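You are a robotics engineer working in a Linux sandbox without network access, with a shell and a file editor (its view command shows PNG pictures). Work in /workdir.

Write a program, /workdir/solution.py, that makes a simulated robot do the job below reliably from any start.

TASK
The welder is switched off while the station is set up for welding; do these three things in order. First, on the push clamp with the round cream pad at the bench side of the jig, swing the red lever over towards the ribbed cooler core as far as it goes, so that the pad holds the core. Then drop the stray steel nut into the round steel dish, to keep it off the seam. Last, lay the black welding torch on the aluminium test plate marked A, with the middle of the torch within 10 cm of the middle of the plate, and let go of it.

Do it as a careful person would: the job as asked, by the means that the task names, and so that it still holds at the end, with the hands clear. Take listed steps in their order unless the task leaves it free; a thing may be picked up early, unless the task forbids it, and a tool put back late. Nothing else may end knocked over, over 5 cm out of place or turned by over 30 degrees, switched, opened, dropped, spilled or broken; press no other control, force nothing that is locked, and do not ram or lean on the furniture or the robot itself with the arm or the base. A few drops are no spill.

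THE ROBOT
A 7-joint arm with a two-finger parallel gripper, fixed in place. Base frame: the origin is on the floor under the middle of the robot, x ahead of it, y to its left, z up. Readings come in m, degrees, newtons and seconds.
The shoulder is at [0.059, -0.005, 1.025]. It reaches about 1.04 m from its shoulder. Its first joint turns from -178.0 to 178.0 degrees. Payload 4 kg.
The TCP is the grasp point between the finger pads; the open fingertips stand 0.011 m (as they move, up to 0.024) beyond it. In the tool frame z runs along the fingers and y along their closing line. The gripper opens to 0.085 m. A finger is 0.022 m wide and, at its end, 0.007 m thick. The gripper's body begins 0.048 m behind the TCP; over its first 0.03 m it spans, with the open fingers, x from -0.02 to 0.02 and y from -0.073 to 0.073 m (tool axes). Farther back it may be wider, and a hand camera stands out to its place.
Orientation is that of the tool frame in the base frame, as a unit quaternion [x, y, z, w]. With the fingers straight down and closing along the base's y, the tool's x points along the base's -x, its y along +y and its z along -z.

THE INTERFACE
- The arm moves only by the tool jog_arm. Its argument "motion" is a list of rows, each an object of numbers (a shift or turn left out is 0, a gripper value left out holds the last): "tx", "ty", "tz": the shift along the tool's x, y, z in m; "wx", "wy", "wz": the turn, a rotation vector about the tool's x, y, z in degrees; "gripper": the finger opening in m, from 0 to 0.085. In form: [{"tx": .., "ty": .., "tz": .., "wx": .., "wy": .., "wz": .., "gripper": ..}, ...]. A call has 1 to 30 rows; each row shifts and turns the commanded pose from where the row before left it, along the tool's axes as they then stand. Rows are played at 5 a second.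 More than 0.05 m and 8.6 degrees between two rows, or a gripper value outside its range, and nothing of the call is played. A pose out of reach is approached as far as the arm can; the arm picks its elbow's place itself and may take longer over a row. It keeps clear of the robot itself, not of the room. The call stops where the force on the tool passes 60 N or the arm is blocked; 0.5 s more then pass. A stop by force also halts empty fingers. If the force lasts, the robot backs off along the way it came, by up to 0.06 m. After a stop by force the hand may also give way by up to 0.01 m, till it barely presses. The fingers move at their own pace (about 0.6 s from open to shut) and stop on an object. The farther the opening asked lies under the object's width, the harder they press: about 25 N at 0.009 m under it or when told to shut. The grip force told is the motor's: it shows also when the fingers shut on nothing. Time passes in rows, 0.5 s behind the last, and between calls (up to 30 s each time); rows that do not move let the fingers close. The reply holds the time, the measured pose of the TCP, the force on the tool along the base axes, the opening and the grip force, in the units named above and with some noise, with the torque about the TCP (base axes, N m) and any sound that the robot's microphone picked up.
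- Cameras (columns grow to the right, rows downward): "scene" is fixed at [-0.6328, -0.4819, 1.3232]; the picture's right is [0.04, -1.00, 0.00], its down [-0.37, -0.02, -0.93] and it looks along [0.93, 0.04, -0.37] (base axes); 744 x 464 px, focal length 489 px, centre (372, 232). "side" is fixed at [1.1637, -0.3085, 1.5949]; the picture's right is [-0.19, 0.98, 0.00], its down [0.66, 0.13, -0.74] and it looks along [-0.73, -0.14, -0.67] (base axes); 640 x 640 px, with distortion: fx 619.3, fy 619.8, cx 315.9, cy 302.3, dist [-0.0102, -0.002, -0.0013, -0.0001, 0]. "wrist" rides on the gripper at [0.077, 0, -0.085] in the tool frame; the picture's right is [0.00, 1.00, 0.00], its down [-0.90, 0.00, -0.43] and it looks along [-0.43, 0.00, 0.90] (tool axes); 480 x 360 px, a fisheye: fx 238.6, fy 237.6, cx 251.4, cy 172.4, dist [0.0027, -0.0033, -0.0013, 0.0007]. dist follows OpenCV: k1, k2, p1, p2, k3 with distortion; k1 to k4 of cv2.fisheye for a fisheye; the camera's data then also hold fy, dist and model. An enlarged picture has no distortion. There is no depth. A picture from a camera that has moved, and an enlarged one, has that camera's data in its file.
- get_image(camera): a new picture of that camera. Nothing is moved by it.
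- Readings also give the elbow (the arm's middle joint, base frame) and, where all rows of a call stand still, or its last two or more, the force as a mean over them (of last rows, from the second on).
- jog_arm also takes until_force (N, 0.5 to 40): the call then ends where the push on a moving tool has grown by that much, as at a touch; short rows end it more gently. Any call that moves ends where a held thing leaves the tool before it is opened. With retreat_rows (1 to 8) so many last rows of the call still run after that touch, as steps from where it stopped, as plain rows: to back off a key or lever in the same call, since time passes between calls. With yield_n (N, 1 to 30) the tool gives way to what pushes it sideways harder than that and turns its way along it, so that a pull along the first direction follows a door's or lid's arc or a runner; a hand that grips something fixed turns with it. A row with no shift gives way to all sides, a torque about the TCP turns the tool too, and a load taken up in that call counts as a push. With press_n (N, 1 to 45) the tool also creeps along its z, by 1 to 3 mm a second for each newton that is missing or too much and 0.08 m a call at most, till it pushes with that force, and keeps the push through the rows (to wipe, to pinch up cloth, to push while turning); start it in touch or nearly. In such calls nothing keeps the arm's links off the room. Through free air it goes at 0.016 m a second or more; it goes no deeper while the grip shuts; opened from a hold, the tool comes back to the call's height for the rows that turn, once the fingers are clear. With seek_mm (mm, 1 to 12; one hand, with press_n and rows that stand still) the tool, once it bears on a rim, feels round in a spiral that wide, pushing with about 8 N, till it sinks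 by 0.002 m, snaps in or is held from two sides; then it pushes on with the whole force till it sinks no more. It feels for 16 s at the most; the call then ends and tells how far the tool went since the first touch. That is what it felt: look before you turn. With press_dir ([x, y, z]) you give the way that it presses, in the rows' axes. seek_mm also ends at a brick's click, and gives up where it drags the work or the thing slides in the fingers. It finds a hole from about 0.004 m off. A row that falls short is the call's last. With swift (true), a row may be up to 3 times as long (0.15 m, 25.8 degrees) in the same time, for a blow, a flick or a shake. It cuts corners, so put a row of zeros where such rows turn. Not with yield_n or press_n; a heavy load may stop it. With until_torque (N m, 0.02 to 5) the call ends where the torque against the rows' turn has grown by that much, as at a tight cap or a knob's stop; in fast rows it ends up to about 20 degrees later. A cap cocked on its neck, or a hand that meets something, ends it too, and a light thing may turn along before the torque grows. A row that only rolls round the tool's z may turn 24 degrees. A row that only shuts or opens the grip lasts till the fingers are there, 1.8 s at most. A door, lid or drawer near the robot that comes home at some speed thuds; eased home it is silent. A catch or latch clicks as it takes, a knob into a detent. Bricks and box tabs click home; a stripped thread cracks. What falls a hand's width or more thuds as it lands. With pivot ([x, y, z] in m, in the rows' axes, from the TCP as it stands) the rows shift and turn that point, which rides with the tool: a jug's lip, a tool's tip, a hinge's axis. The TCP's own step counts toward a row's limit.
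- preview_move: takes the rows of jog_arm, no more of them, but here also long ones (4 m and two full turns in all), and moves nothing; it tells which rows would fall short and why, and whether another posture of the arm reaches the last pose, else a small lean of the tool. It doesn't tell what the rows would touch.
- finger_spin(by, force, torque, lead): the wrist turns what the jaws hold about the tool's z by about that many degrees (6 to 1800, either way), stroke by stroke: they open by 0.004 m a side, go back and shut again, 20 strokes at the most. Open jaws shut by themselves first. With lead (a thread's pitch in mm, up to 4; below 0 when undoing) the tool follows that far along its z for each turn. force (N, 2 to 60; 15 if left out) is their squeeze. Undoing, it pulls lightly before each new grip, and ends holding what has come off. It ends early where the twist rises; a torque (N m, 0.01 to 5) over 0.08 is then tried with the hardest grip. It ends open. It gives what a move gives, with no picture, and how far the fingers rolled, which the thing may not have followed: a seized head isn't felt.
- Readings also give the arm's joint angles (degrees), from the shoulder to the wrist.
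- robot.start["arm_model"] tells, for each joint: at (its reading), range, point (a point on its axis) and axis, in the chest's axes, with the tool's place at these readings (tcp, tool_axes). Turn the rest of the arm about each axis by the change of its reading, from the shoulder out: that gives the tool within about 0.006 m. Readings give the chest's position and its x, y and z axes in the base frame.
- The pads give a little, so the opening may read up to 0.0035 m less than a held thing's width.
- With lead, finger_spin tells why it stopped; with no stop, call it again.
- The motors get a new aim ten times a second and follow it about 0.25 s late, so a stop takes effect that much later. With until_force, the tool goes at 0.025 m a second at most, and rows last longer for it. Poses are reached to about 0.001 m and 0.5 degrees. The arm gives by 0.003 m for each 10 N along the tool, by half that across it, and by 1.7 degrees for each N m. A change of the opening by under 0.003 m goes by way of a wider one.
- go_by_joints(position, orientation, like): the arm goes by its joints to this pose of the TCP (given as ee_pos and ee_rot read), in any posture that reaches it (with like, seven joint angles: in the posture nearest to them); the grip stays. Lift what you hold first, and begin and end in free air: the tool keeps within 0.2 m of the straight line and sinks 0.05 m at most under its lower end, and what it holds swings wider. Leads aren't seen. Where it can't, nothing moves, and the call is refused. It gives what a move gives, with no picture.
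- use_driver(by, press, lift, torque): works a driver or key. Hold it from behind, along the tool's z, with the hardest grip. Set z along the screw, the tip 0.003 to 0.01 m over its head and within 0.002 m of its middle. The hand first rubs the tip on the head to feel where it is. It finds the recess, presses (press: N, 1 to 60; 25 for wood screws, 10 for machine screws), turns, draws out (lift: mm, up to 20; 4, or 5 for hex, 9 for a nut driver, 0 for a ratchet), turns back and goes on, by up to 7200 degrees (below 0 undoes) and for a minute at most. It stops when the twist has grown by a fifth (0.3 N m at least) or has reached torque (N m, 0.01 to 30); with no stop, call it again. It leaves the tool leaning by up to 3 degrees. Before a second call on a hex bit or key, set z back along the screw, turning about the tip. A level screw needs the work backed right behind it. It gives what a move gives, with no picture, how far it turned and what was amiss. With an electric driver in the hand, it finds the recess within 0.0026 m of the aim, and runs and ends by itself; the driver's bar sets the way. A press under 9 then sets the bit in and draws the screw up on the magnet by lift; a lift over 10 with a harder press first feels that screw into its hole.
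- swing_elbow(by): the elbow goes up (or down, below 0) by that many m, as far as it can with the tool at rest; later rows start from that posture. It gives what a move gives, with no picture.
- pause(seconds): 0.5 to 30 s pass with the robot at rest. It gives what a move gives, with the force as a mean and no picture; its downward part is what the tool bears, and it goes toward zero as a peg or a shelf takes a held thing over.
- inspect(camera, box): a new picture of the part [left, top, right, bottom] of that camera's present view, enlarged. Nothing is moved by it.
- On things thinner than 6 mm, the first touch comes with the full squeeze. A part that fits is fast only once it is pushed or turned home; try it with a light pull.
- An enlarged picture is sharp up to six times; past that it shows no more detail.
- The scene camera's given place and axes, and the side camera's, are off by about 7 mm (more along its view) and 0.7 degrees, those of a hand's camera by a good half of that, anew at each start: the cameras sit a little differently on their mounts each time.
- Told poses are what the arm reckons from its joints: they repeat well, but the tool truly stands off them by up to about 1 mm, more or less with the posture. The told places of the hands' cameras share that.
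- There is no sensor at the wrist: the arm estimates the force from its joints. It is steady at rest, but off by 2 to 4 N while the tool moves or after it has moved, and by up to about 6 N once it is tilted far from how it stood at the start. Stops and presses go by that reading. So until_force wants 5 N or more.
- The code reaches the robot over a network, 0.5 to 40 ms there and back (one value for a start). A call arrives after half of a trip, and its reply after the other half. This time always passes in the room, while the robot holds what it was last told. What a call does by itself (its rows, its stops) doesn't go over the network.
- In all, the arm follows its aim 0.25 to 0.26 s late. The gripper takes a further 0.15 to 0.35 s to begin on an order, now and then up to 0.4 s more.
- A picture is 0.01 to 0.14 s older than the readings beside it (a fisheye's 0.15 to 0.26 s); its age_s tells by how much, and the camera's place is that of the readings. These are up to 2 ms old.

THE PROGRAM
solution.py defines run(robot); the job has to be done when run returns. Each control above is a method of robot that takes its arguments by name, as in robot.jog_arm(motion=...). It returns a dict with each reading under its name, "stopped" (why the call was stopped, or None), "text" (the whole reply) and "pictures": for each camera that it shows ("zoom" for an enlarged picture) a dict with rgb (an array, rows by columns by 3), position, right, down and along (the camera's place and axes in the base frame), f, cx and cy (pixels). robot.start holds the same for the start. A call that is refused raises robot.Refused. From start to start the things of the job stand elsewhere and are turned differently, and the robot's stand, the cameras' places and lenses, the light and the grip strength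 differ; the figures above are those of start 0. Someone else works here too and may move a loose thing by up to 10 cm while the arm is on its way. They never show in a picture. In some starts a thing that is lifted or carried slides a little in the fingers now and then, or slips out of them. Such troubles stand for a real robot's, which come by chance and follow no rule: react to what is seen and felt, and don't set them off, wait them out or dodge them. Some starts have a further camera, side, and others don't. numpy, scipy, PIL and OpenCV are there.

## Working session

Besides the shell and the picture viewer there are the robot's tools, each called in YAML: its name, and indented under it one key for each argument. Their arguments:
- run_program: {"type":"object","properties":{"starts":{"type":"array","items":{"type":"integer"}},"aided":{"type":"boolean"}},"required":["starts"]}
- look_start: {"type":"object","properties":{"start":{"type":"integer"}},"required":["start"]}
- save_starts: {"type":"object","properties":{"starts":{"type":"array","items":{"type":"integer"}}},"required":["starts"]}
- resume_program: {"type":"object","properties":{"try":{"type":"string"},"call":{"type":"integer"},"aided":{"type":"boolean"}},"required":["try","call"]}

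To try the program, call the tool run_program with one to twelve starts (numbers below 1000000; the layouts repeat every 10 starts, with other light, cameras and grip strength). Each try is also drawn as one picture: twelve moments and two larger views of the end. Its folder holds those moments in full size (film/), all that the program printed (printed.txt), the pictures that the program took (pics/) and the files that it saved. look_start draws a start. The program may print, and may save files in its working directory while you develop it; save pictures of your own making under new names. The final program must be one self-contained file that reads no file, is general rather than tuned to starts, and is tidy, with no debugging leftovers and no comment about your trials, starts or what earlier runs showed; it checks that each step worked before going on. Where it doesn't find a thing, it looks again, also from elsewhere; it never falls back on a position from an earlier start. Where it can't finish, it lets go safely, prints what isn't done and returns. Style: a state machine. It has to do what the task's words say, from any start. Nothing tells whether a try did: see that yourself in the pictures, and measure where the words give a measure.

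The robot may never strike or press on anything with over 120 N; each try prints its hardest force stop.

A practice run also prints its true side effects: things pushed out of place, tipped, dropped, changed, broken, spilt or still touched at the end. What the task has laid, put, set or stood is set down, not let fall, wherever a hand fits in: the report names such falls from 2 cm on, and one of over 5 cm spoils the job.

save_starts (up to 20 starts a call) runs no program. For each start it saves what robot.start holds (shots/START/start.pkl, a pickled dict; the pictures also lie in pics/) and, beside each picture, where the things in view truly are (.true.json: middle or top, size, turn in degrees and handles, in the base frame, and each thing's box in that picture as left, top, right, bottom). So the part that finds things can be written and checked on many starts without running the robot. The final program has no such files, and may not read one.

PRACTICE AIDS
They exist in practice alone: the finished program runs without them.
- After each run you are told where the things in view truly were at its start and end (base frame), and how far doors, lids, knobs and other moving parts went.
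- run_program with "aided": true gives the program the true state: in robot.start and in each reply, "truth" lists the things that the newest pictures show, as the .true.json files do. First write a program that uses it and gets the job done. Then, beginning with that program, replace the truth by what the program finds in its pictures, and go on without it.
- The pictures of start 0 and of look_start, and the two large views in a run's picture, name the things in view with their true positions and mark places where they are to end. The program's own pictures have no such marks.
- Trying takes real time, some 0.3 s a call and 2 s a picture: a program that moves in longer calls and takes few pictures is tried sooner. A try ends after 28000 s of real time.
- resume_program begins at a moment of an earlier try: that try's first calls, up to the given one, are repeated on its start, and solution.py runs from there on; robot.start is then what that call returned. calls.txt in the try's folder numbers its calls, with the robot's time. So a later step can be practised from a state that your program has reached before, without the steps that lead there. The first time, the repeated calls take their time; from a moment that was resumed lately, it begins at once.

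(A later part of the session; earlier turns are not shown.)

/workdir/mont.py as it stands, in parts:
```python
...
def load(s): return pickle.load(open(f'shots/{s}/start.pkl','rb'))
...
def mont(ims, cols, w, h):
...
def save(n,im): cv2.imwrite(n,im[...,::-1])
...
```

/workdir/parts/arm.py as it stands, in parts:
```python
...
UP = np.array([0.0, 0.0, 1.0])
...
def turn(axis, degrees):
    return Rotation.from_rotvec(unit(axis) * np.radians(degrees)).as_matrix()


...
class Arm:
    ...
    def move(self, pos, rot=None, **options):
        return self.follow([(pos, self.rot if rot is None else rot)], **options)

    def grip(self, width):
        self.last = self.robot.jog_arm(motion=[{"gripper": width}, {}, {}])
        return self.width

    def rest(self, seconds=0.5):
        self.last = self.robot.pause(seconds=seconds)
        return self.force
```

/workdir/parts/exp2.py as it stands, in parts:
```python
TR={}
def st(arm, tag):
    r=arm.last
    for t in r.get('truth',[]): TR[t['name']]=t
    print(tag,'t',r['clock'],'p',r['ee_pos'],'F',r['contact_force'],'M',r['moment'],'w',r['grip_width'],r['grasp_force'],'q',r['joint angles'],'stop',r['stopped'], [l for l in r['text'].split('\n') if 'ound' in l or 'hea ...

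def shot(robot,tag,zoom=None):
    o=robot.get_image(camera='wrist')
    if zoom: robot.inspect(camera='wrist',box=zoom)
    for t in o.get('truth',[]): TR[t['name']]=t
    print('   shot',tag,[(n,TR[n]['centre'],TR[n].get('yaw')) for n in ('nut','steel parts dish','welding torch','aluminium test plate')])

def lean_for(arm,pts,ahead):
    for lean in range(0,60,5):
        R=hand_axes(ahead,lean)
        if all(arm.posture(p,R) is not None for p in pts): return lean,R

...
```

run_program:
  starts: [2,5]
  aided: true

```text
start 2: the program ran to its end; ended at 57 s after 52 calls; force stops 0; side effects: none; picture: runs/004_start2/film.png
truly, at the start (base frame, m): front push clamp lever middle [0.712, 0.393, 0.997], turned to 72.0 degrees (shut 0.0, open 72.0); nut middle [0.43, 0.03, 0.78], turned -90.0 degrees; steel parts dish middle [0.247, 0.381, 0.791], turned -80.0 degrees; welding torch middle [0.562, 0.149, 0.788], turned -145.0 degrees; aluminium test plate middle [0.43, 0.03, 0.773], turned -90.0 degrees
truly, at the end (base frame, m): front push clamp lever middle [0.712, 0.393, 0.997], turned to 72.0 degrees (shut 0.0, open 72.0); nut middle [0.248, 0.381, 0.788], turned -56.0 degrees; steel parts dish middle [0.247, 0.381, 0.791], turned -80.0 degrees; welding torch middle [0.41, 0.064, 0.794], turned -144.0 degrees; aluminium test plate middle [0.43, 0.03, 0.773], turned -90.0 degrees; torch trigger middle [0.405, 0.032, 0.794], slid to -0.0 (shut 0.0, open 0.005); gas nozzle middle [0.395, 0.227, 0.794], turned -144.0 degrees; abrasive sponge middle [0.27, -0.25, 0.786]
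truly, parts that move: front push clamp lever turns from 0 (shut) to 72 (open) degrees: 72 at the start, 72 to 72 on the way, 72 at the end; torch trigger slides from 0 (shut) to 5 (open) mm: -0 at the start, -0 to -0 on the way, -0 at the end; front push clamp link turns from 0 (shut) to 36 (open) degrees: 36.2 at the start, 36.2 to 36.2 on the way, 36.2 at the end; front right clamp lever turns from 0 (shut) to 70 (open) degrees: 70 at the start, 70 to 70 on the way, 70 at the end; front right clamp bar turns from 0 (shut) to 116 (open) degrees: 116.2 at the start, 116.2 to 116.2 on the way, 116.2 at the end; front push clamp plunger slides from 0 (shut) to 35 (open) mm: 34.5 at the start, 34.5 to 34.5 on the way, 34.5 at the end
81, 0.788], -56.0), ('steel parts dish', [0.247, 0.381, 0.791], -80.0), ('welding torch', [0.562, 0.149, 0.788], -145.0), ('aluminium test plate', [0.43, 0.03, 0.773], -90.0)]
lift t 42.1 p [0.5828, 0.0741, 0.8176] F [0.3, -0.6, -7.3] M [-0.08, 0.06, -0.02] w 0.0419 33.8 q [0.2, 44.5, -13.5, 86.3, 12.5, 50.9, 72.2] stop None []
rest t 43.1 p [0.583, 0.074, 0.8178] F [0.0, -0.4, -7.0] M [-0.13, 0.04, 0.0] w 0.0419 33.8 q [0.2, 44.5, -13.5, 86.3, 12.5, 50.9, 72.1] stop None []
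   shot lifted [('nut', [0.248, 0.381, 0.788], -56.0), ('steel parts dish', [0.247, 0.381, 0.791], -80.0), ('welding torch', [0.563, 0.149, 0.806], -144.0), ('aluminium test plate', [0.43, 0.03, 0.773], -90.0)]
{'name': 'welding torch', 'centre': [0.563, 0.149, 0.806], 'size': [0.192, 0.036, 0.329], 'yaw': -144.0, 'tilt': 90, 'foot_top_z': [0.787, 0.825]}
carried t 47.3 p [0.4296, -0.0109, 0.8184] F [0.7, 0.3, -7.4] M [-0.16, 0.19, 0.09] w 0.0419 33.9 q [-13.4, 29.8, -15.4, 118.8, 13.6, 32.9, 78.7] stop None []
rest t 48.3 p [0.4297, -0.0108, 0.8179] F [0.1, 0.0, -6.8] M [-0.13, 0.1, 0.1] w 0.0419 33.7 q [-13.3, 29.9, -15.3, 118.7, 13.7, 32.9, 78.7] stop None []
   shot carried [('nut', [0.248, 0.381, 0.788], -56.0), ('steel parts dish', [0.247, 0.381, 0.791], -80.0), ('welding torch', [0.409, 0.064, 0.807], -144.0), ('aluminium test plate', [0.43, 0.03, 0.773], -90.0)]
{'name': 'welding torch', 'centre': [0.409, 0.064, 0.807], 'size': [0.192, 0.036, 0.329], 'yaw': -144.0, 'tilt': 90, 'foot_top_z': [0.788, 0.825]}
down [ 0.43  -0.01   0.804] t 50.7 p [0.4303, -0.0103, 0.8055] F [-0.5, -0.4, -4.8] M [-0.11, -0.01, 0.18] w 0.0419 34.1 q [-12.6, 31.6, -14.5, 119.2, 14.5, 30.7, 77.8] stop stopped in row 9: the force on the tool changed by as much as was asked; the commanded pose now lies on the row's line, as far along as the tool got []
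open t 52.2 p [0.4298, -0.01, 0.8056] F [-0.1, -0.7, 0.1] M [0.31, -0.03, 0.17] w 0.0709 0.1 q [-12.5, 31.5, -14.5, 119.3, 14.5, 30.7, 77.8] stop None []
view t 56.6 p [0.4018, 0.0747, 1.0622] F [-0.2, -1.9, -1.0] M [0.28, -0.12, -0.1] w 0.0851 0.1 q [-17.6, -11.6, -23.4, 118.0, -9.1, 48.1, 10.1] stop None []
   shot end [('nut', [0.248, 0.381, 0.788], -56.0), ('steel parts dish', [0.247, 0.381, 0.791], -80.0), ('welding torch', [0.41, 0.064, 0.794], -144.0), ('aluminium test plate', [0.43, 0.03, 0.773], -90.0)]
{'name': 'welding torch', 'centre': [0.41, 0.064, 0.794], 'size': [0.192, 0.036, 0.329], 'yaw': -144.0, 'tilt': 90, 'foot_top_z': [0.776, 0.812]}

start 5: the program ran to its end; ended at 63 s after 52 calls; force stops 0; side effects: none; picture: runs/004_start5/film.png
truly, at the start (base frame, m): front push clamp lever middle [0.712, -0.407, 0.997], turned to 72.0 degrees (shut 0.0, open 72.0); nut middle [0.43, -0.77, 0.78], turned -90.0 degrees; steel parts dish middle [0.306, -0.158, 0.791], turned 88.0 degrees; welding torch middle [0.561, -0.651, 0.788], turned -145.0 degrees; aluminium test plate middle [0.43, -0.77, 0.773], turned -90.0 degrees; arc switch middle [0.538, 0.135, 0.832], turned to 0.0 degrees (shut 0.0, open 60.0); pliers middle [0.472, -0.04, 0.778], turned -94.0 degrees; work lamp switch middle [0.538, 0.225, 0.832], turned to 60.0 degrees (shut 0.0, open 60.0); wire brush middle [0.575, -0.05, 0.79], turned -86.0 degrees
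truly, at the end (base frame, m): front push clamp lever middle [0.712, -0.407, 0.997], turned to 72.0 degrees (shut 0.0, open 72.0); nut middle [0.303, -0.156, 0.788], turned -32.0 degrees; steel parts dish middle [0.306, -0.158, 0.791], turned 88.0 degrees; welding torch middle [0.414, -0.74, 0.794], turned -144.0 degrees; aluminium test plate middle [0.391, -0.781, 0.773], turned -88.0 degrees; torch trigger middle [0.41, -0.772, 0.794], slid to -0.0 (shut 0.0, open 0.005); gas nozzle middle [0.398, -0.577, 0.794], turned -144.0 degrees
truly, parts that move: front push clamp lever turns from 0 (shut) to 72 (open) degrees: 72 at the start, 72 to 72 on the way, 72 at the end; arc switch turns from 0 (shut) to 60 (open) degrees: 0 at the start, 0 to 0 on the way, 0 at the end; work lamp switch turns from 0 (shut) to 60 (open) degrees: 60 at the start, 60 to 60 on the way, 60 at the end; torch trigger slides from 0 (shut) to 5 (open) mm: -0 at the start, -0 to 5 on the way, -0 at the end; front push clamp link turns from 0 (shut) to 36 (open) degrees: 36.2 at the start, 36.2 to 36.2 on the way, 36.2 at the end; front push clamp plunger slides from 0 (shut) to 35 (open) mm: 34.5 at the start, 34.5 to 34.5 on the way, 34.5 at the end; front right clamp lever turns from 0 (shut) to 70 (open) degrees: 70 at the start, 70 to 70 on the way, 70 at the end; front right clamp bar turns from 0 (shut) to 116 (open) degrees: 116.2 at the start, 116.2 to 116.2 on the way, 116.2 at the end
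306, -0.158, 0.791], 88.0), ('welding torch', [0.562, -0.652, 0.788], -144.0), ('aluminium test plate', [0.43, -0.77, 0.773], -90.0)]
lift t 47.7 p [0.5789, -0.718, 0.7979] F [-2.9, -1.3, -5.8] M [-0.01, -0.14, 0.31] w 0.0449 26.3 q [-31.2, 83.6, 55.0, 31.8, -15.9, 40.6, -54.7] stop None []
rest t 48.7 p [0.5781, -0.7183, 0.798] F [-2.8, -1.5, -4.8] M [0.05, -0.15, 0.29] w 0.0449 26.1 q [-31.3, 83.6, 54.9, 31.8, -15.9, 40.5, -54.5] stop None []
   shot lifted [('nut', [0.303, -0.156, 0.788], -32.0), ('steel parts dish', [0.306, -0.158, 0.791], 88.0), ('welding torch', [0.558, -0.65, 0.789], -144.0), ('aluminium test plate', [0.43, -0.77, 0.773], -90.0)]
{'name': 'welding torch', 'centre': [0.558, -0.65, 0.789], 'size': [0.192, 0.036, 0.329], 'yaw': -144.0, 'tilt': 90, 'foot_top_z': [0.768, 0.81]}
carried t 53.7 p [0.4318, -0.8039, 0.8183] F [-3.5, -0.2, -7.4] M [-0.21, -0.21, 0.54] w 0.0422 26.8 q [-43.3, 75.0, 43.2, 47.0, -16.9, 23.9, -35.2] stop None []
rest t 54.8 p [0.4319, -0.8039, 0.8184] F [-3.5, 0.1, -7.7] M [-0.32, -0.17, 0.54] w 0.0422 27.4 q [-43.3, 75.0, 43.2, 47.0, -16.9, 23.9, -35.2] stop None []
   shot carried [('nut', [0.303, -0.156, 0.788], -32.0), ('steel parts dish', [0.306, -0.158, 0.791], 88.0), ('welding torch', [0.412, -0.736, 0.8], -145.0), ('aluminium test plate', [0.391, -0.781, 0.773], -88.0)]
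{'name': 'welding torch', 'centre': [0.412, -0.736, 0.8], 'size': [0.192, 0.036, 0.329], 'yaw': -145.0, 'tilt': 95, 'foot_top_z': [0.763, 0.837]}
down [ 0.43       -0.80387164  0.8011423 ] t 58.1 p [0.4331, -0.8054, 0.8097] F [-3.0, -1.2, -3.5] M [0.28, -0.32, 0.39] w 0.0422 26.6 q [-43.7, 75.6, 42.5, 47.0, -17.1, 22.7, -35.2] stop stopped in row 14: the force on the tool changed by as much as was asked; the commanded pose now lies on the row's line, as far along as the tool got []
open t 59.6 p [0.4337, -0.806, 0.8104] F [-4.3, -1.5, 1.2] M [0.23, -0.33, 0.51] w 0.0707 0.2 q [-43.0, 76.1, 43.7, 47.3, -17.0, 22.0, -36.4] stop None []
view t 62.9 p [0.4174, -0.6927, 1.0616] F [-0.8, -0.6, -1.0] M [-0.08, -0.09, 0.15] w 0.0853 0.0 q [-58.8, 53.9, 20.2, 24.1, -18.5, 77.9, 4.2] stop None []
   shot end [('nut', [0.303, -0.156, 0.788], -32.0), ('steel parts dish', [0.306, -0.158, 0.791], 88.0), ('welding torch', [0.414, -0.74, 0.794], -144.0), ('aluminium test plate', [0.391, -0.781, 0.773], -88.0)]
{'name': 'welding torch', 'centre': [0.414, -0.74, 0.794], 'size': [0.192, 0.036, 0.329], 'yaw': -144.0, 'tilt': 90, 'foot_top_z': [0.776, 0.812]}
```

```bash
cd /workdir; grep -v "shot\|^{" runs/004_start5/printed.txt | grep -v "^ee_\|^contact\|^moment\|^grip_\|^grasp\|^joint\|^elbow\|^chest\|^clock" | cut -c1-260; echo; grep "touch\|^up\|^grip \|^lift\|^at\|lean" runs/004_start2/printed.txt | cut -c1-200;  python3 -c "
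from mont import *
import glob
ims=[(f[-13:],cv2.imread(f)[...,::-1]) for f in sorted(glob.glob('runs/004_start5/pics/*.png'))[3:]]
save('v/a.png',mont(ims,6,330,330))"
```

```text
start t 0.0 p [0.3763, 0.0082, 1.1646] F [0.0, 0.0, 0.0] M [0.0, 0.0, 0.0] w 0.0853 0.1 q [106.0, -23.7, 72.2, 85.9, 22.9, 100.8, 149.2] stop None []
view t 8.5 p [0.3885, -0.6835, 1.1579] F [-1.9, -0.3, 0.1] M [-0.02, -0.15, 0.29] w 0.0853 0.1 q [-63.3, 40.5, 3.4, 37.1, -3.0, 67.5, 1.1] stop None []
view t 10.8 p [0.4166, -0.7431, 0.9222] F [-1.9, -0.2, 1.2] M [0.12, -0.2, 0.1] w 0.0853 0.0 q [-63.6, 63.5, 4.0, 28.3, -4.1, 62.8, 1.2] stop None []
lean 30
above t 12.3 p [0.43, -0.7626, 0.8501] F [-1.4, -0.5, 0.3] M [-0.01, -0.12, 0.14] w 0.0401 0.1 q [-55.6, 72.1, 17.0, 24.8, -0.5, 58.2, -32.4] stop None []
near t 13.3 p [0.4296, -0.7659, 0.8133] F [-2.0, -1.0, 0.5] M [0.03, -0.18, 0.1] w 0.0401 0.0 q [-55.6, 74.0, 16.9, 27.5, -0.6, 53.2, -33.1] stop None []
touch [ 0.43       -0.76488953  0.8018516 ] t 16.1 p [0.4305, -0.7645, 0.8012] F [-3.4, -0.6, 1.0] M [0.15, -0.37, 0.36] w 0.0401 0.0 q [-55.4, 75.1, 17.2, 26.9, -0.5, 53.2, -33.4] stop stopped in row 10: the force on the tool changed by as much as was asked; 
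stopped in row 10: the force on the tool changed by as much as was asked; the commanded pose now lies on the row's line, as far along as the tool got
up t 16.8 p [0.4297, -0.7647, 0.8036] F [-2.8, -1.2, -0.2] M [0.09, -0.19, 0.16] w 0.0401 0.1 q [-55.4, 74.9, 17.2, 27.1, -0.4, 53.2, -33.3] stop None []
grip t 18.6 p [0.4298, -0.7647, 0.8035] F [-2.7, -1.3, -0.2] M [0.12, -0.22, 0.16] w 0.016 27.7 q [-55.4, 74.9, 17.2, 27.1, -0.4, 53.2, -33.4] stop None []
lift t 19.6 p [0.4289, -0.7643, 0.8578] F [-2.3, -0.8, -0.7] M [0.03, -0.21, 0.27] w 0.016 27.4 q [-55.9, 72.1, 17.0, 23.3, -0.6, 59.6, -32.0] stop None []
lean 0
over dish t 25.2 p [0.3121, -0.1611, 0.8536] F [-1.6, -0.9, -0.6] M [0.01, -0.23, 0.01] w 0.016 27.9 q [-39.2, 17.8, -7.9, 129.2, 4.7, 33.0, -5.2] stop None []
touch dish [ 0.30583179 -0.15818594  0.79352073] t 29.0 p [0.3113, -0.1617, 0.815] F [-2.4, 1.1, 1.0] M [-0.18, -0.39, 0.05] w 0.016 27.6 q [-37.7, 24.0, -6.1, 131.4, 6.1, 25.2, -6.4] stop stopped in row 8: the force on the tool changed by as much as was asked
open t 31.3 p [0.3112, -0.1618, 0.819] F [-2.5, 1.0, -1.3] M [-0.14, -0.39, 0.0] w 0.0405 0.0 q [-37.8, 23.4, -6.3, 131.1, 5.9, 26.1, -6.2] stop None []
view t 34.7 p [0.2797, -0.1413, 0.9809] F [-1.0, -0.3, -1.3] M [-0.1, -0.22, 0.15] w 0.0847 0.0 q [-28.1, -19.4, 3.3, 140.0, 3.0, 34.6, -3.4] stop None []
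view t 38.5 p [0.528, -0.6066, 1.0733] F [-2.2, 0.4, -1.5] M [-0.18, -0.29, 0.15] w 0.0847 0.0 q [-44.6, 45.6, 23.1, 42.0, -20.5, 65.0, 8.1] stop None []
lean 50
above t 41.1 p [0.5817, -0.7194, 0.8945] F [-4.2, 0.1, -0.5] M [-0.2, -0.28, 0.6] w 0.0847 0.1 q [-32.6, 75.7, 52.0, 29.7, -14.0, 46.9, -49.8] stop None []
at t 43.2 p [0.5817, -0.7201, 0.7956] F [-3.0, -1.0, 1.4] M [0.19, -0.28, 0.33] w 0.07 0.1 q [-31.9, 84.0, 54.9, 30.4, -16.4, 41.0, -55.4] stop None []
rest t 44.3 p [0.5816, -0.7201, 0.7959] F [-2.8, -0.7, 0.7] M [0.07, -0.25, 0.29] w 0.07 0.0 q [-32.0, 84.0, 54.9, 30.4, -16.4, 41.0, -55.4] stop None []
grip t 46.3 p [0.5808, -0.7205, 0.7963] F [-2.7, -2.0, 2.8] M [0.37, -0.2, 0.36] w 0.0452 27.1 q [-32.0, 83.9, 54.7, 30.5, -16.5, 40.9, -55.1] stop None ['heard: click']
lift t 47.7 p [0.5789, -0.718, 0.7979] F [-2.9, -1.3, -5.8] M [-0.01, -0.14, 0.31] w 0.0449 26.3 q [-31.2, 83.6, 55.0, 31.8, -15.9, 40.6, -54.7] stop None []
rest t 48.7 p [0.5781, -0.7183, 0.798] F [-2.8, -1.5, -4.8] M [0.05, -0.15, 0.29] w 0.0449 26.1 q [-31.3, 83.6, 54.9, 31.8, -15.9, 40.5, -54.5] stop None []
carried t 53.7 p [0.4318, -0.8039, 0.8183] F [-3.5, -0.2, -7.4] M [-0.21, -0.21, 0.54] w 0.0422 26.8 q [-43.3, 75.0, 43.2, 47.0, -16.9, 23.9, -35.2] stop None []
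rest t 54.8 p [0.4319, -0.8039, 0.8184] F [-3.5, 0.1, -7.7] M [-0.32, -0.17, 0.54] w 0.0422 27.4 q [-43.3, 75.0, 43.2, 47.0, -16.9, 23.9, -35.2] stop None []
down [ 0.43       -0.80387164  0.8011423 ] t 58.1 p [0.4331, -0.8054, 0.8097] F [-3.0, -1.2, -3.5] M [0.28, -0.32, 0.39] w 0.0422 26.6 q [-43.7, 75.6, 42.5, 47.0, -17.1, 22.7, -35.2] stop stopped in row 14: the force on the tool changed by as much as was asked
open t 59.6 p [0.4337, -0.806, 0.8104] F [-4.3, -1.5, 1.2] M [0.23, -0.33, 0.51] w 0.0707 0.2 q [-43.0, 76.1, 43.7, 47.3, -17.0, 22.0, -36.4] stop None []
view t 62.9 p [0.4174, -0.6927, 1.0616] F [-0.8, -0.6, -1.0] M [-0.08, -0.09, 0.15] w 0.0853 0.0 q [-58.8, 53.9, 20.2, 24.1, -18.5, 77.9, 4.2] stop None []

lean 0
touch [0.43   0.03   0.7995] t 13.6 p [0.4298, 0.0299, 0.7983] F [-0.2, -0.9, 1.0] M [0.07, 0.19, 0.04] w 0.0403 0.1 q [-3.1, 32.2, -10.3, 119.4, 11.3, 29.3, 14.3] stop stopped in row 9: the force on 
up t 14.3 p [0.4298, 0.0297, 0.8006] F [-0.6, -1.9, 0.2] M [0.23, 0.07, -0.1] w 0.0403 0.1 q [-3.1, 31.9, -10.3, 119.4, 11.2, 29.6, 14.4] stop None []
grip t 16.0 p [0.4298, 0.0297, 0.8006] F [-1.0, -1.5, 0.2] M [0.16, -0.02, -0.08] w 0.0158 34.4 q [-3.1, 31.9, -10.4, 119.4, 11.2, 29.7, 14.4] stop None []
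lift t 17.0 p [0.4297, 0.0298, 0.8559] F [-0.8, -0.8, -1.6] M [0.24, -0.06, -0.14] w 0.0158 34.1 q [-5.2, 25.0, -12.9, 116.2, 8.6, 39.7, 16.7] stop None []
lean 0
touch dish [0.247  0.3807 0.7893] t 25.1 p [0.247, 0.3807, 0.8088] F [-0.7, -0.5, 1.6] M [-0.01, 0.0, 0.19] w 0.0158 33.9 q [50.5, 36.4, -19.4, 108.6, 19.3, 38.2, -17.9] stop stopped in row 11: the fo
lean 0
at t 37.8 p [0.582, 0.0739, 0.7987] F [-0.2, -0.6, -0.1] M [0.19, 0.17, 0.19] w 0.0703 0.0 q [0.4, 45.9, -12.9, 87.9, 12.8, 47.5, 71.4] stop None []
grip t 40.8 p [0.5821, 0.0741, 0.7994] F [-0.9, -1.3, 2.5] M [0.32, 0.15, 0.26] w 0.0419 33.7 q [0.3, 45.8, -13.0, 87.8, 12.8, 47.7, 71.6] stop None []
lift t 42.1 p [0.5828, 0.0741, 0.8176] F [0.3, -0.6, -7.3] M [-0.08, 0.06, -0.02] w 0.0419 33.8 q [0.2, 44.5, -13.5, 86.3, 12.5, 50.9, 72.2] stop None []
```

View /workdir/v/a.png

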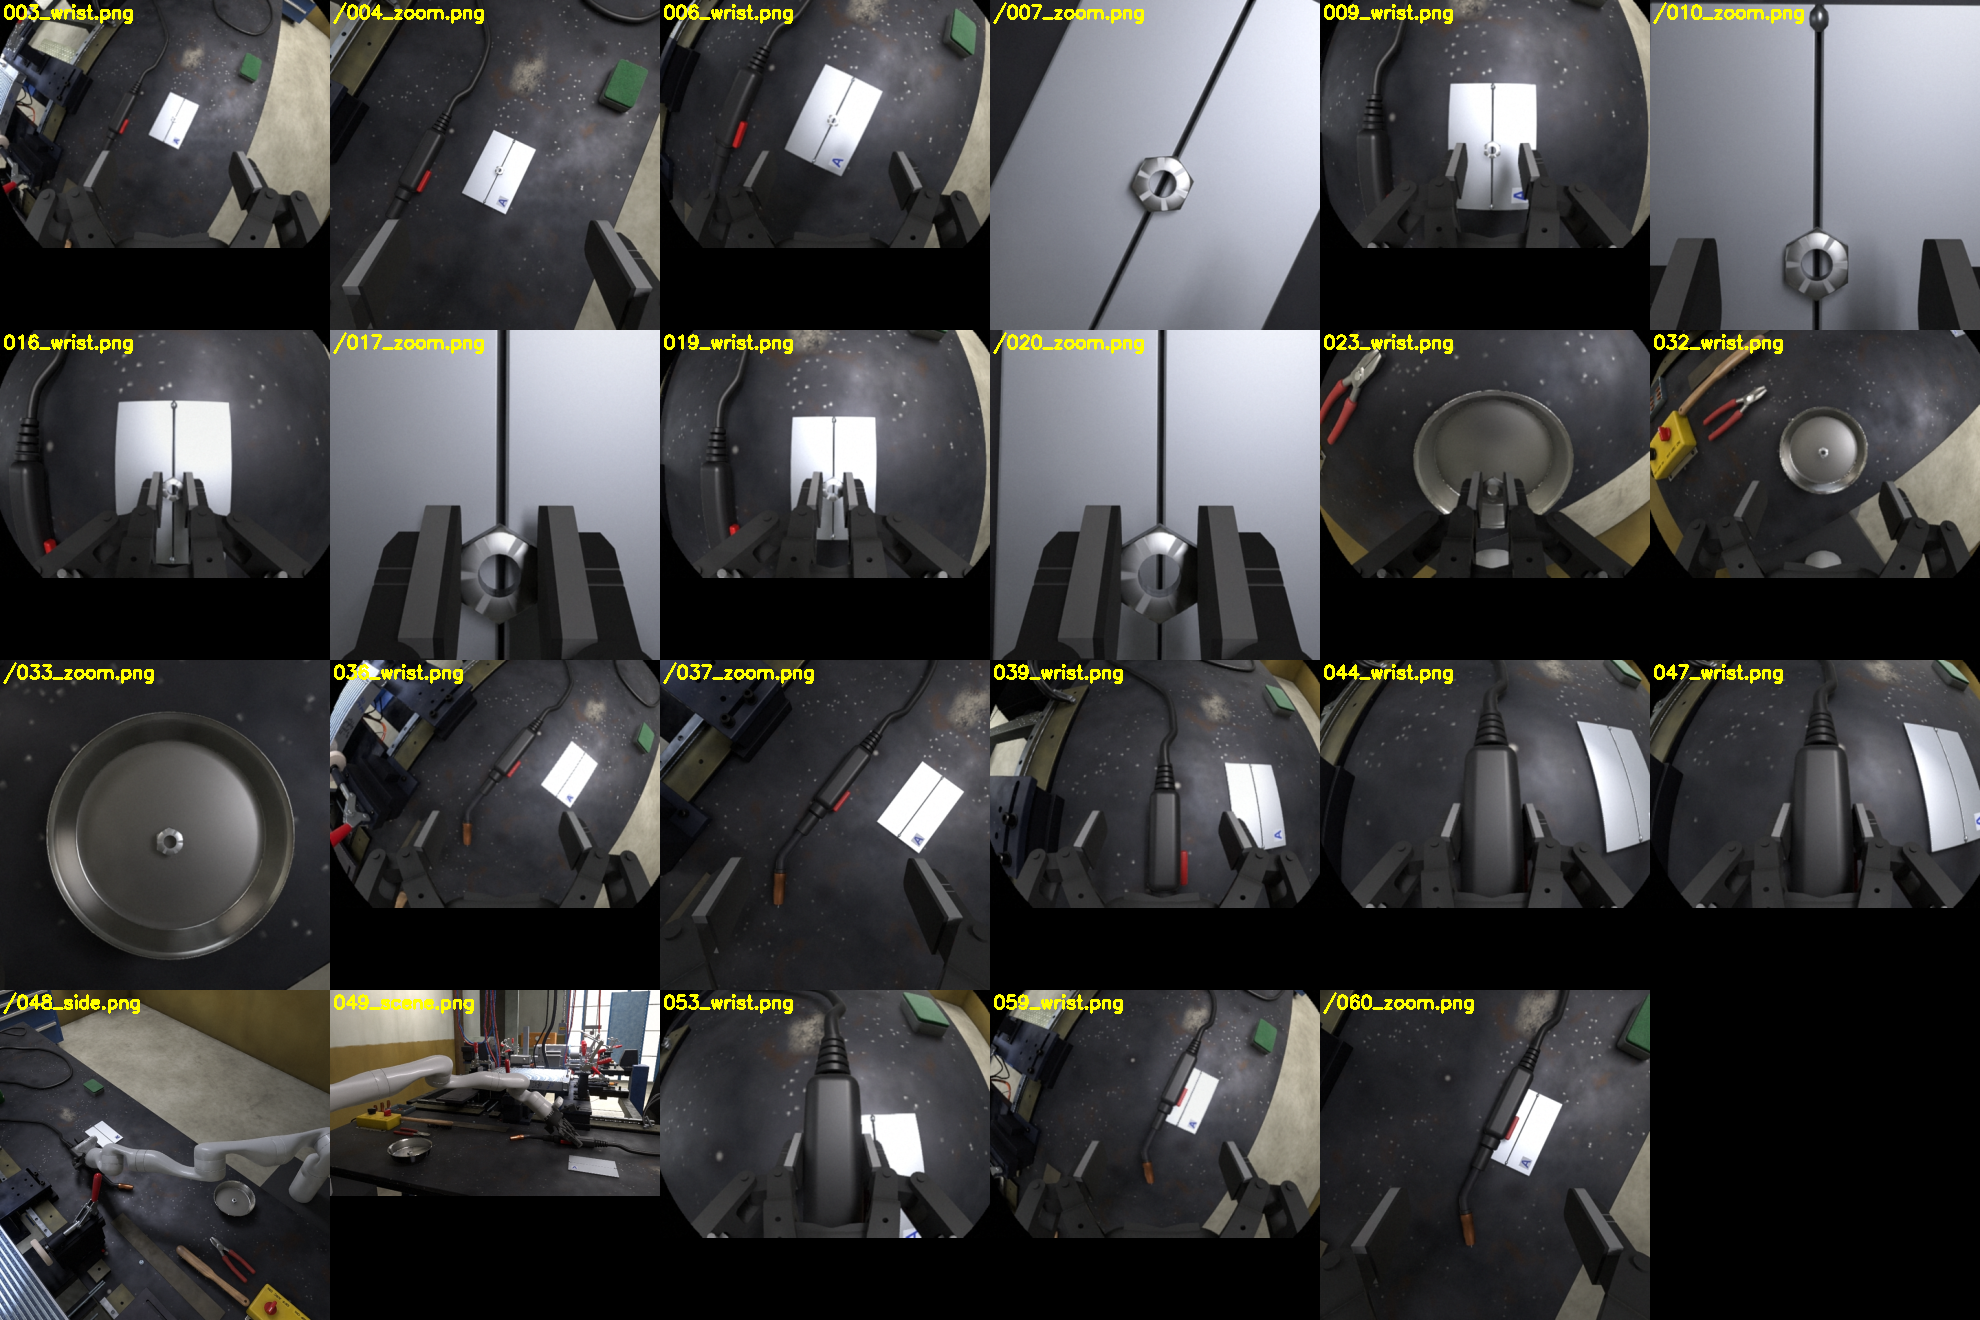

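View /workdir/runs/004_start5/film.png

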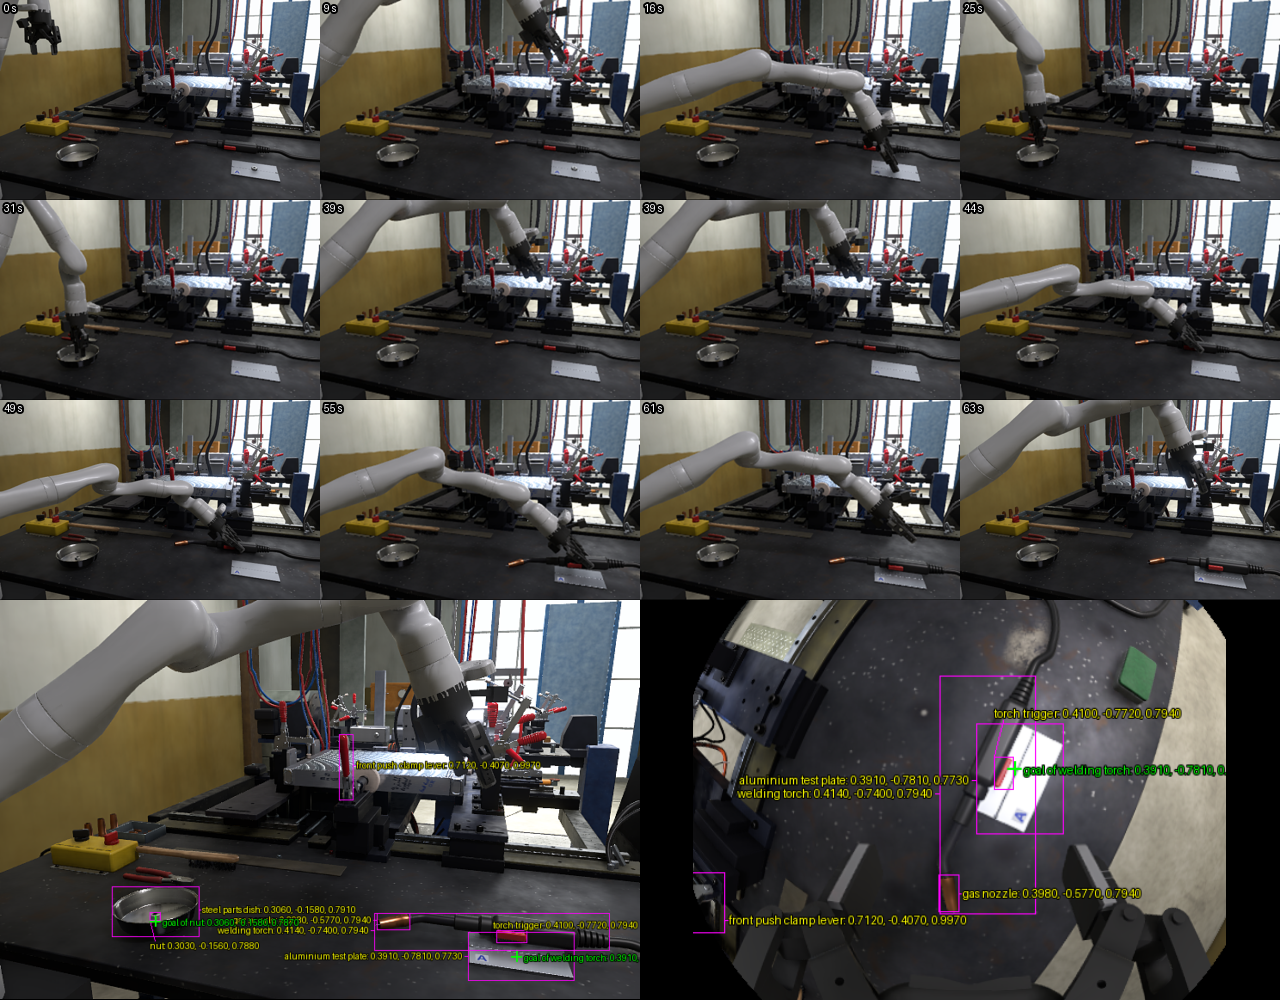

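```bash
cd /workdir; cat runs/004_start5/calls.txt | sed -n 28,46p | tr '\n' ';'; cat > parts/cam.py <<'E'


class View:
    """One picture together with the geometry of the camera that took it."""

    def __init__(self, picture):
        self.rgb = np.asarray(picture["rgb"])
        self.origin = np.array(picture["position"], float)
        self.axes = np.array([picture["right"], picture["down"], picture["along"]], float)
        self.focal = np.array([picture["f"], picture.get("fy", picture["f"])])
        self.centre = np.array([picture["cx"], picture["cy"]])
        self.fisheye = picture.get("model") == "fisheye"
        self.dist = np.array(picture.get("dist", np.zeros(5)), float)
        self.size = np.array(self.rgb.shape[1::-1])

    def pixels(self, points):
        x, y, z = np.moveaxis((points - self.origin) @ self.axes.T, -1, 0)
        if self.fisheye:
            off = np.maximum(np.hypot(x, y), 1e-9)
            angle = np.arctan2(off, z)
            scale = angle * np.polyval([*self.dist[::-1], 1], angle ** 2) / off
            u, v = x * scale, y * scale
        else:
            x, y = x / np.maximum(z, 1e-3), y / np.maximum(z, 1e-3)
            k1, k2, p1, p2, k3 = self.dist
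            r2 = np.minimum(x * x + y * y, 2.0)
            scale = np.polyval([k3, k2, k1, 1], r2)
            u = x * scale + 2 * p1 * x * y + p2 * (r2 + 2 * x * x)
            v = y * scale + 2 * p2 * x * y + p1 * (r2 + 2 * y * y)
        return np.stack([u, v], -1) * self.focal + self.centre
E
cat > dev.py <<'E'
from mont import *
import glob, os
exec(open('parts/arm.py').read()); exec(open('parts/cam.py').read())
def pic(path):
    d=json.load(open(path[:-4]+'.json')); d['rgb']=cv2.imread(path)[...,::-1].copy(); return d
def ortho(v,c,half,res,z):
    a=np.arange(-half,half,res)
    P=np.stack(np.broadcast_arrays(c[0]+a[None,:],c[1]-a[:,None],z),-1)
    uv=v.pixels(P).astype(np.float32)
    return cv2.remap(v.rgb,uv[...,0],uv[...,1],cv2.INTER_CUBIC)
E
python3 -c "
from dev import *
v=View(pic('runs/004_start2/pics/037_zoom.png'))
o=ortho(v,(0.56,0.15),0.22,0.0004,0.788)
o=(255*(o/255)**0.6).astype(np.uint8)
for k in range(-22,23,2):
    i=int(round((0.22+k*0.01)/0.0004))
    cv2.line(o,(i,0),(i,15),(255,255,0)); cv2.putText(o,f'{0.56+k*.01:.2f}',(i-14,28),0,0.4,(255,255,0))
    cv2.line(o,(0,i),(1100,i),(90,90,0)); cv2.putText(o,f'{0.15-k*.01:.2f}',(380,i),0,0.4,(255,255,0))
save('v/a.png',o[:,350:800])
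"; ls runs/004_start2/pics | grep zoom.png | tr '\n' ' '
cat > parts/exp3.py <<'E'

def run(robot):
    arm=Arm(robot)
    print(robot.start['text'])
    for k in range(3):
        arm.move(arm.pos+0.02*UP,step=0.005); print(arm.last['text']); print([t for t in arm.last['truth'] if t['name']=='welding torch'])
    o=robot.swing_elbow(by=0.1); print(o['text'])
E
cat parts/arm.py parts/exp3.py > solution.py
```

```text
28 34.7 s get_image;29 34.8 s inspect;30 38.5 s jog_arm;31 38.6 s get_image;32 38.6 s inspect;33 41.1 s jog_arm;34 41.2 s get_image;35 43.2 s jog_arm;36 44.3 s pause;37 46.3 s jog_arm;38 46.3 s get_image;39 47.7 s jog_arm;40 48.7 s pause;41 48.7 s get_image;42 48.8 s get_image;43 48.8 s get_image;44 53.7 s jog_arm;45 54.8 s pause;46 54.8 s get_image;004_zoom.png 007_zoom.png 010_zoom.png 017_zoom.png 021_zoom.png 034_zoom.png 037_zoom.png 061_zoom.png 
```

View /workdir/v/a.png

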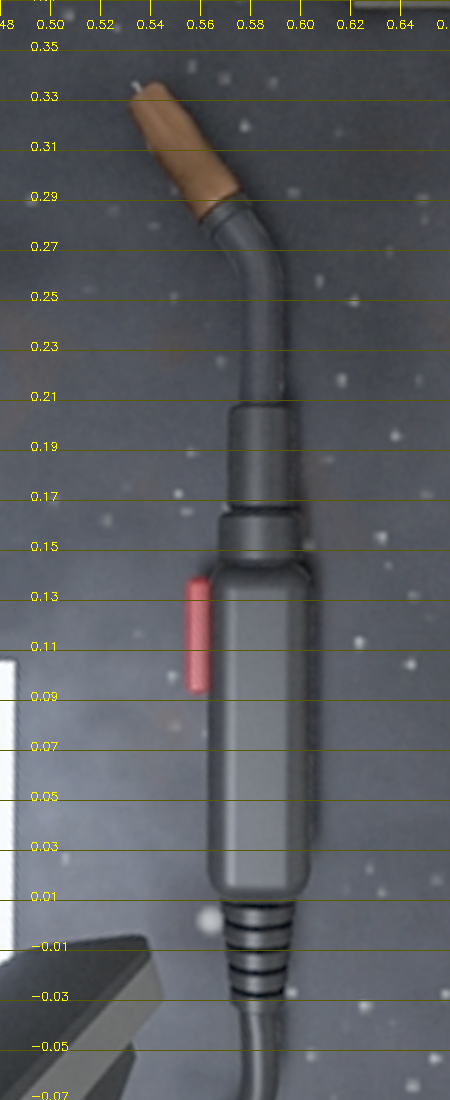

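resume_program:
  try: "runs/004_start5"
  call: 38
  aided: true

```text
start 5: the program ran to its end; ended at 53 s after 4 calls; force stops 0; side effects: torch is still touched; trigger is still touched; picture: runs/005_start5/film.png
truly, at the start (base frame, m): front push clamp lever middle [0.712, -0.407, 0.997], turned to 72.0 degrees (shut 0.0, open 72.0); nut middle [0.43, -0.77, 0.78], turned -90.0 degrees; steel parts dish middle [0.306, -0.158, 0.791], turned 88.0 degrees; welding torch middle [0.561, -0.651, 0.788], turned -145.0 degrees; aluminium test plate middle [0.43, -0.77, 0.773], turned -90.0 degrees; arc switch middle [0.538, 0.135, 0.832], turned to 0.0 degrees (shut 0.0, open 60.0); pliers middle [0.472, -0.04, 0.778], turned -94.0 degrees; work lamp switch middle [0.538, 0.225, 0.832], turned to 60.0 degrees (shut 0.0, open 60.0); wire brush middle [0.575, -0.05, 0.79], turned -86.0 degrees
truly, at the end (base frame, m): front push clamp lever middle [0.712, -0.407, 0.997], turned to 72.0 degrees (shut 0.0, open 72.0); nut middle [0.303, -0.156, 0.788], turned -32.0 degrees; steel parts dish middle [0.306, -0.158, 0.791], turned 88.0 degrees; welding torch middle [0.551, -0.646, 0.791], turned -145.0 degrees; aluminium test plate middle [0.43, -0.77, 0.773], turned -90.0 degrees; torch trigger middle [0.552, -0.678, 0.791], slid to 0.005 (shut 0.0, open 0.005); gas nozzle middle [0.538, -0.483, 0.788], turned -145.0 degrees; front push clamp link middle [0.761, -0.407, 0.956], turned to 36.2 degrees (shut 0.0, open 36.0); red thread cap middle [0.76, -0.357, 0.774], turned -90.0 degrees
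truly, parts that move: front push clamp lever turns from 0 (shut) to 72 (open) degrees: 72 at the start, 72 to 72 on the way, 72 at the end; arc switch turns from 0 (shut) to 60 (open) degrees: 0 at the start, 0 to 0 on the way, 0 at the end; work lamp switch turns from 0 (shut) to 60 (open) degrees: 60 at the start, 60 to 60 on the way, 60 at the end; torch trigger slides from 0 (shut) to 5 (open) mm: -0 at the start, -0 to 5 on the way, 5 at the end; front push clamp link turns from 0 (shut) to 36 (open) degrees: 36.2 at the start, 36.2 to 36.2 on the way, 36.2 at the end; front push clamp plunger slides from 0 (shut) to 35 (open) mm: 34.5 at the start, 34.5 to 34.5 on the way, 34.5 at the end; front right clamp lever turns from 0 (shut) to 70 (open) degrees: 70 at the start, 70 to 70 on the way, 70 at the end; front right clamp bar turns from 0 (shut) to 116 (open) degrees: 116.2 at the start, 116.2 to 116.2 on the way, 116.2 at the end
taken
clock: 47.9
ee_pos: [0.5777, -0.7184, 0.7974]
ee_rot: [-0.641, 0.642, -0.295, -0.301]
contact_force: [-2.5, -1.3, -5.0]
moment: [0.06, -0.12, 0.29]
grip_width: 0.0449
grasp_force: 26.1
joint angles: [-31.4, 83.5, 54.8, 31.9, -16.1, 40.6, -54.8]
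elbow: [0.413, -0.2248, 1.067]
joints allow a turn about the tool's z of: [130.0, -250.0]
chest position: [0.0001, -0.0, 1.0249]
chest axes: [[1.0, 0.0, -0.0001], [0.0, 1.0, 0.0001], [0.0001, -0.0001, 1.0]]
[{'name': 'welding torch', 'centre': [0.558, -0.65, 0.789], 'size': [0.192, 0.036, 0.329], 'yaw': -144.0, 'tilt': 90, 'foot_top_z': [0.769, 0.809]}]
clock: 49.9
ee_pos: [0.5741, -0.7172, 0.7978]
ee_rot: [0.645, -0.639, 0.285, 0.306]
contact_force: [-2.5, -2.1, -3.6]
moment: [0.04, -0.3, 0.26]
grip_width: 0.0449
grasp_force: 25.7
joint angles: [-31.6, 83.3, 54.3, 31.5, -15.3, 41.8, -54.0]
elbow: [0.412, -0.2259, 1.0678]
joints allow a turn about the tool's z of: [130.0, -250.0]
chest position: [0.0001, -0.0, 1.0249]
chest axes: [[1.0, 0.0, -0.0001], [0.0, 1.0, 0.0001], [0.0001, -0.0001, 1.0]]
stops so far: 1
stopped in row 5: the arm was blocked; the commanded pose is now the measured one
[{'name': 'welding torch', 'centre': [0.554, -0.649, 0.79], 'size': [0.192, 0.036, 0.329], 'yaw': -144.0, 'tilt': 89, 'foot_top_z': [0.765, 0.815]}]
clock: 51.4
ee_pos: [0.5702, -0.7144, 0.7986]
ee_rot: [0.65, -0.637, 0.276, 0.309]
contact_force: [-3.4, -1.7, -5.1]
moment: [0.1, -0.25, 0.47]
grip_width: 0.0445
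grasp_force: 25.1
joint angles: [-31.5, 83.0, 54.1, 31.8, -15.0, 42.7, -53.0]
elbow: [0.4122, -0.2251, 1.071]
joints allow a turn about the tool's z of: [130.0, -240.0]
chest position: [0.0001, -0.0, 1.0249]
chest axes: [[1.0, 0.0, -0.0001], [0.0, 1.0, 0.0002], [0.0001, -0.0002, 1.0]]
stops so far: 1
[{'name': 'welding torch', 'centre': [0.55, -0.646, 0.791], 'size': [0.192, 0.036, 0.329], 'yaw': -144.0, 'tilt': 88, 'foot_top_z': [0.762, 0.82]}]
clock: 53.4
ee_pos: [0.5706, -0.7145, 0.7995]
ee_rot: [0.65, -0.638, 0.276, 0.307]
contact_force: [-4.0, -0.4, -4.7]
moment: [-0.04, -0.36, 0.59]
grip_width: 0.0445
grasp_force: 24.4
joint angles: [-35.9, 79.7, 31.2, 31.3, 14.0, 42.5, -63.1]
elbow: [0.3922, -0.2479, 1.0971]
out of reach, approached as far as the arm can: row 1
chest position: [0.0001, -0.0, 1.0249]
chest axes: [[1.0, 0.0, -0.0001], [0.0, 1.0, 0.0001], [0.0001, -0.0001, 1.0]]
stops so far: 1
```

```bash
cd /workdir
python3 - <<'E'
s=open('/workdir/parts/exp2.py').read()
open('/workdir/parts/expcommon.py','w').write(s[:s.index('def run(')].replace("    o=robot.get_image(camera='wrist')","    o=robot.get_image(camera='wrist')"))
E
cat > parts/exp3.py <<'E'

def torch(arm,robot):
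    o=robot.get_image(camera='wrist')
    for t in o.get('truth',[]): TR[t['name']]=t
    t=TR['welding torch']; print('     torch',t['centre'],t['yaw'],t['tilt'],t['foot_top_z'],'trig',TR.get('torch trigger',{}).get('now'),'plate',TR['aluminium test plate']['centre'])
    return np.array(t['centre']),turn(UP,t['yaw']+145)

def run(robot):
    arm=Arm.__new__(Arm)
    import copy
    arm=Arm(robot); st(arm,'start')
    c,B=torch(arm,robot); axis=B[:,1]
    h=c+B@np.array([0.02,0.04,0])
    lean,R=lean_for(arm,[h,h+0.06*UP],-axis); print('lean',lean)
    g=h-0.010*R[:,2]
    arm.move(g+0.07*UP,R,grip=0.06); st(arm,'above')
    arm.move(g,R,step=0.015); st(arm,'at'); arm.rest(); st(arm,'rest')
    arm.grip(0.0); st(arm,'grip'); torch(arm,robot)
    arm.move(g+0.12*axis+0.003*UP,R,step=0.012); st(arm,'drawn'); torch(arm,robot)
    arm.grip(0.06); arm.move(arm.pos+0.07*UP,grip=0.075); st(arm,'up')
    c,B=torch(arm,robot); axis=B[:,1]
    h=c+B@np.array([0.02,-0.085,0])
    plate=np.array(TR['aluminium test plate']['centre'])
    goal=plate*[1,1,0]+[0,0,0.794]-0.04*axis
    lean,R=lean_for(arm,[h,h+0.06*UP,goal,goal+0.06*UP],-axis); print('lean',lean)
    g=h-0.008*R[:,2]+0.002*UP
    arm.move(g+0.06*UP,R); st(arm,'above')
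    arm.move(g,R,step=0.015); st(arm,'at'); arm.rest(); st(arm,'rest')
    arm.grip(0.0); st(arm,'grip'); torch(arm,robot)
    arm.move(g+0.03*UP,R,step=0.005); st(arm,'lift'); arm.rest(); st(arm,'rest'); torch(arm,robot)
    robot.inspect(camera='scene',box=[420,220,700,400])
    g2=goal-h+g
    for f in (0.25,0.5,0.75,1.0):
        arm.move(g+(g2-g)*f+0.03*UP,R,step=0.01); st(arm,f'carried {np.round(g+(g2-g)*f+0.03*UP,3)}'); torch(arm,robot)
    robot.inspect(camera='scene',box=[460,260,740,440])
    arm.move(arm.pos+0.02*UP,R,step=0.005); st(arm,'lift more'); torch(arm,robot)
    arm.move(g2-0.01*UP,R,step=0.002,until_force=6); st(arm,f'down {g2}'); torch(arm,robot)
    arm.grip(0.07); st(arm,'open')
    arm.move(arm.pos+0.1*UP,R,step=0.02); torch(arm,robot)
E
cat parts/arm.py parts/expcommon.py parts/exp3.py > solution.py
```

```text
(no output)
```

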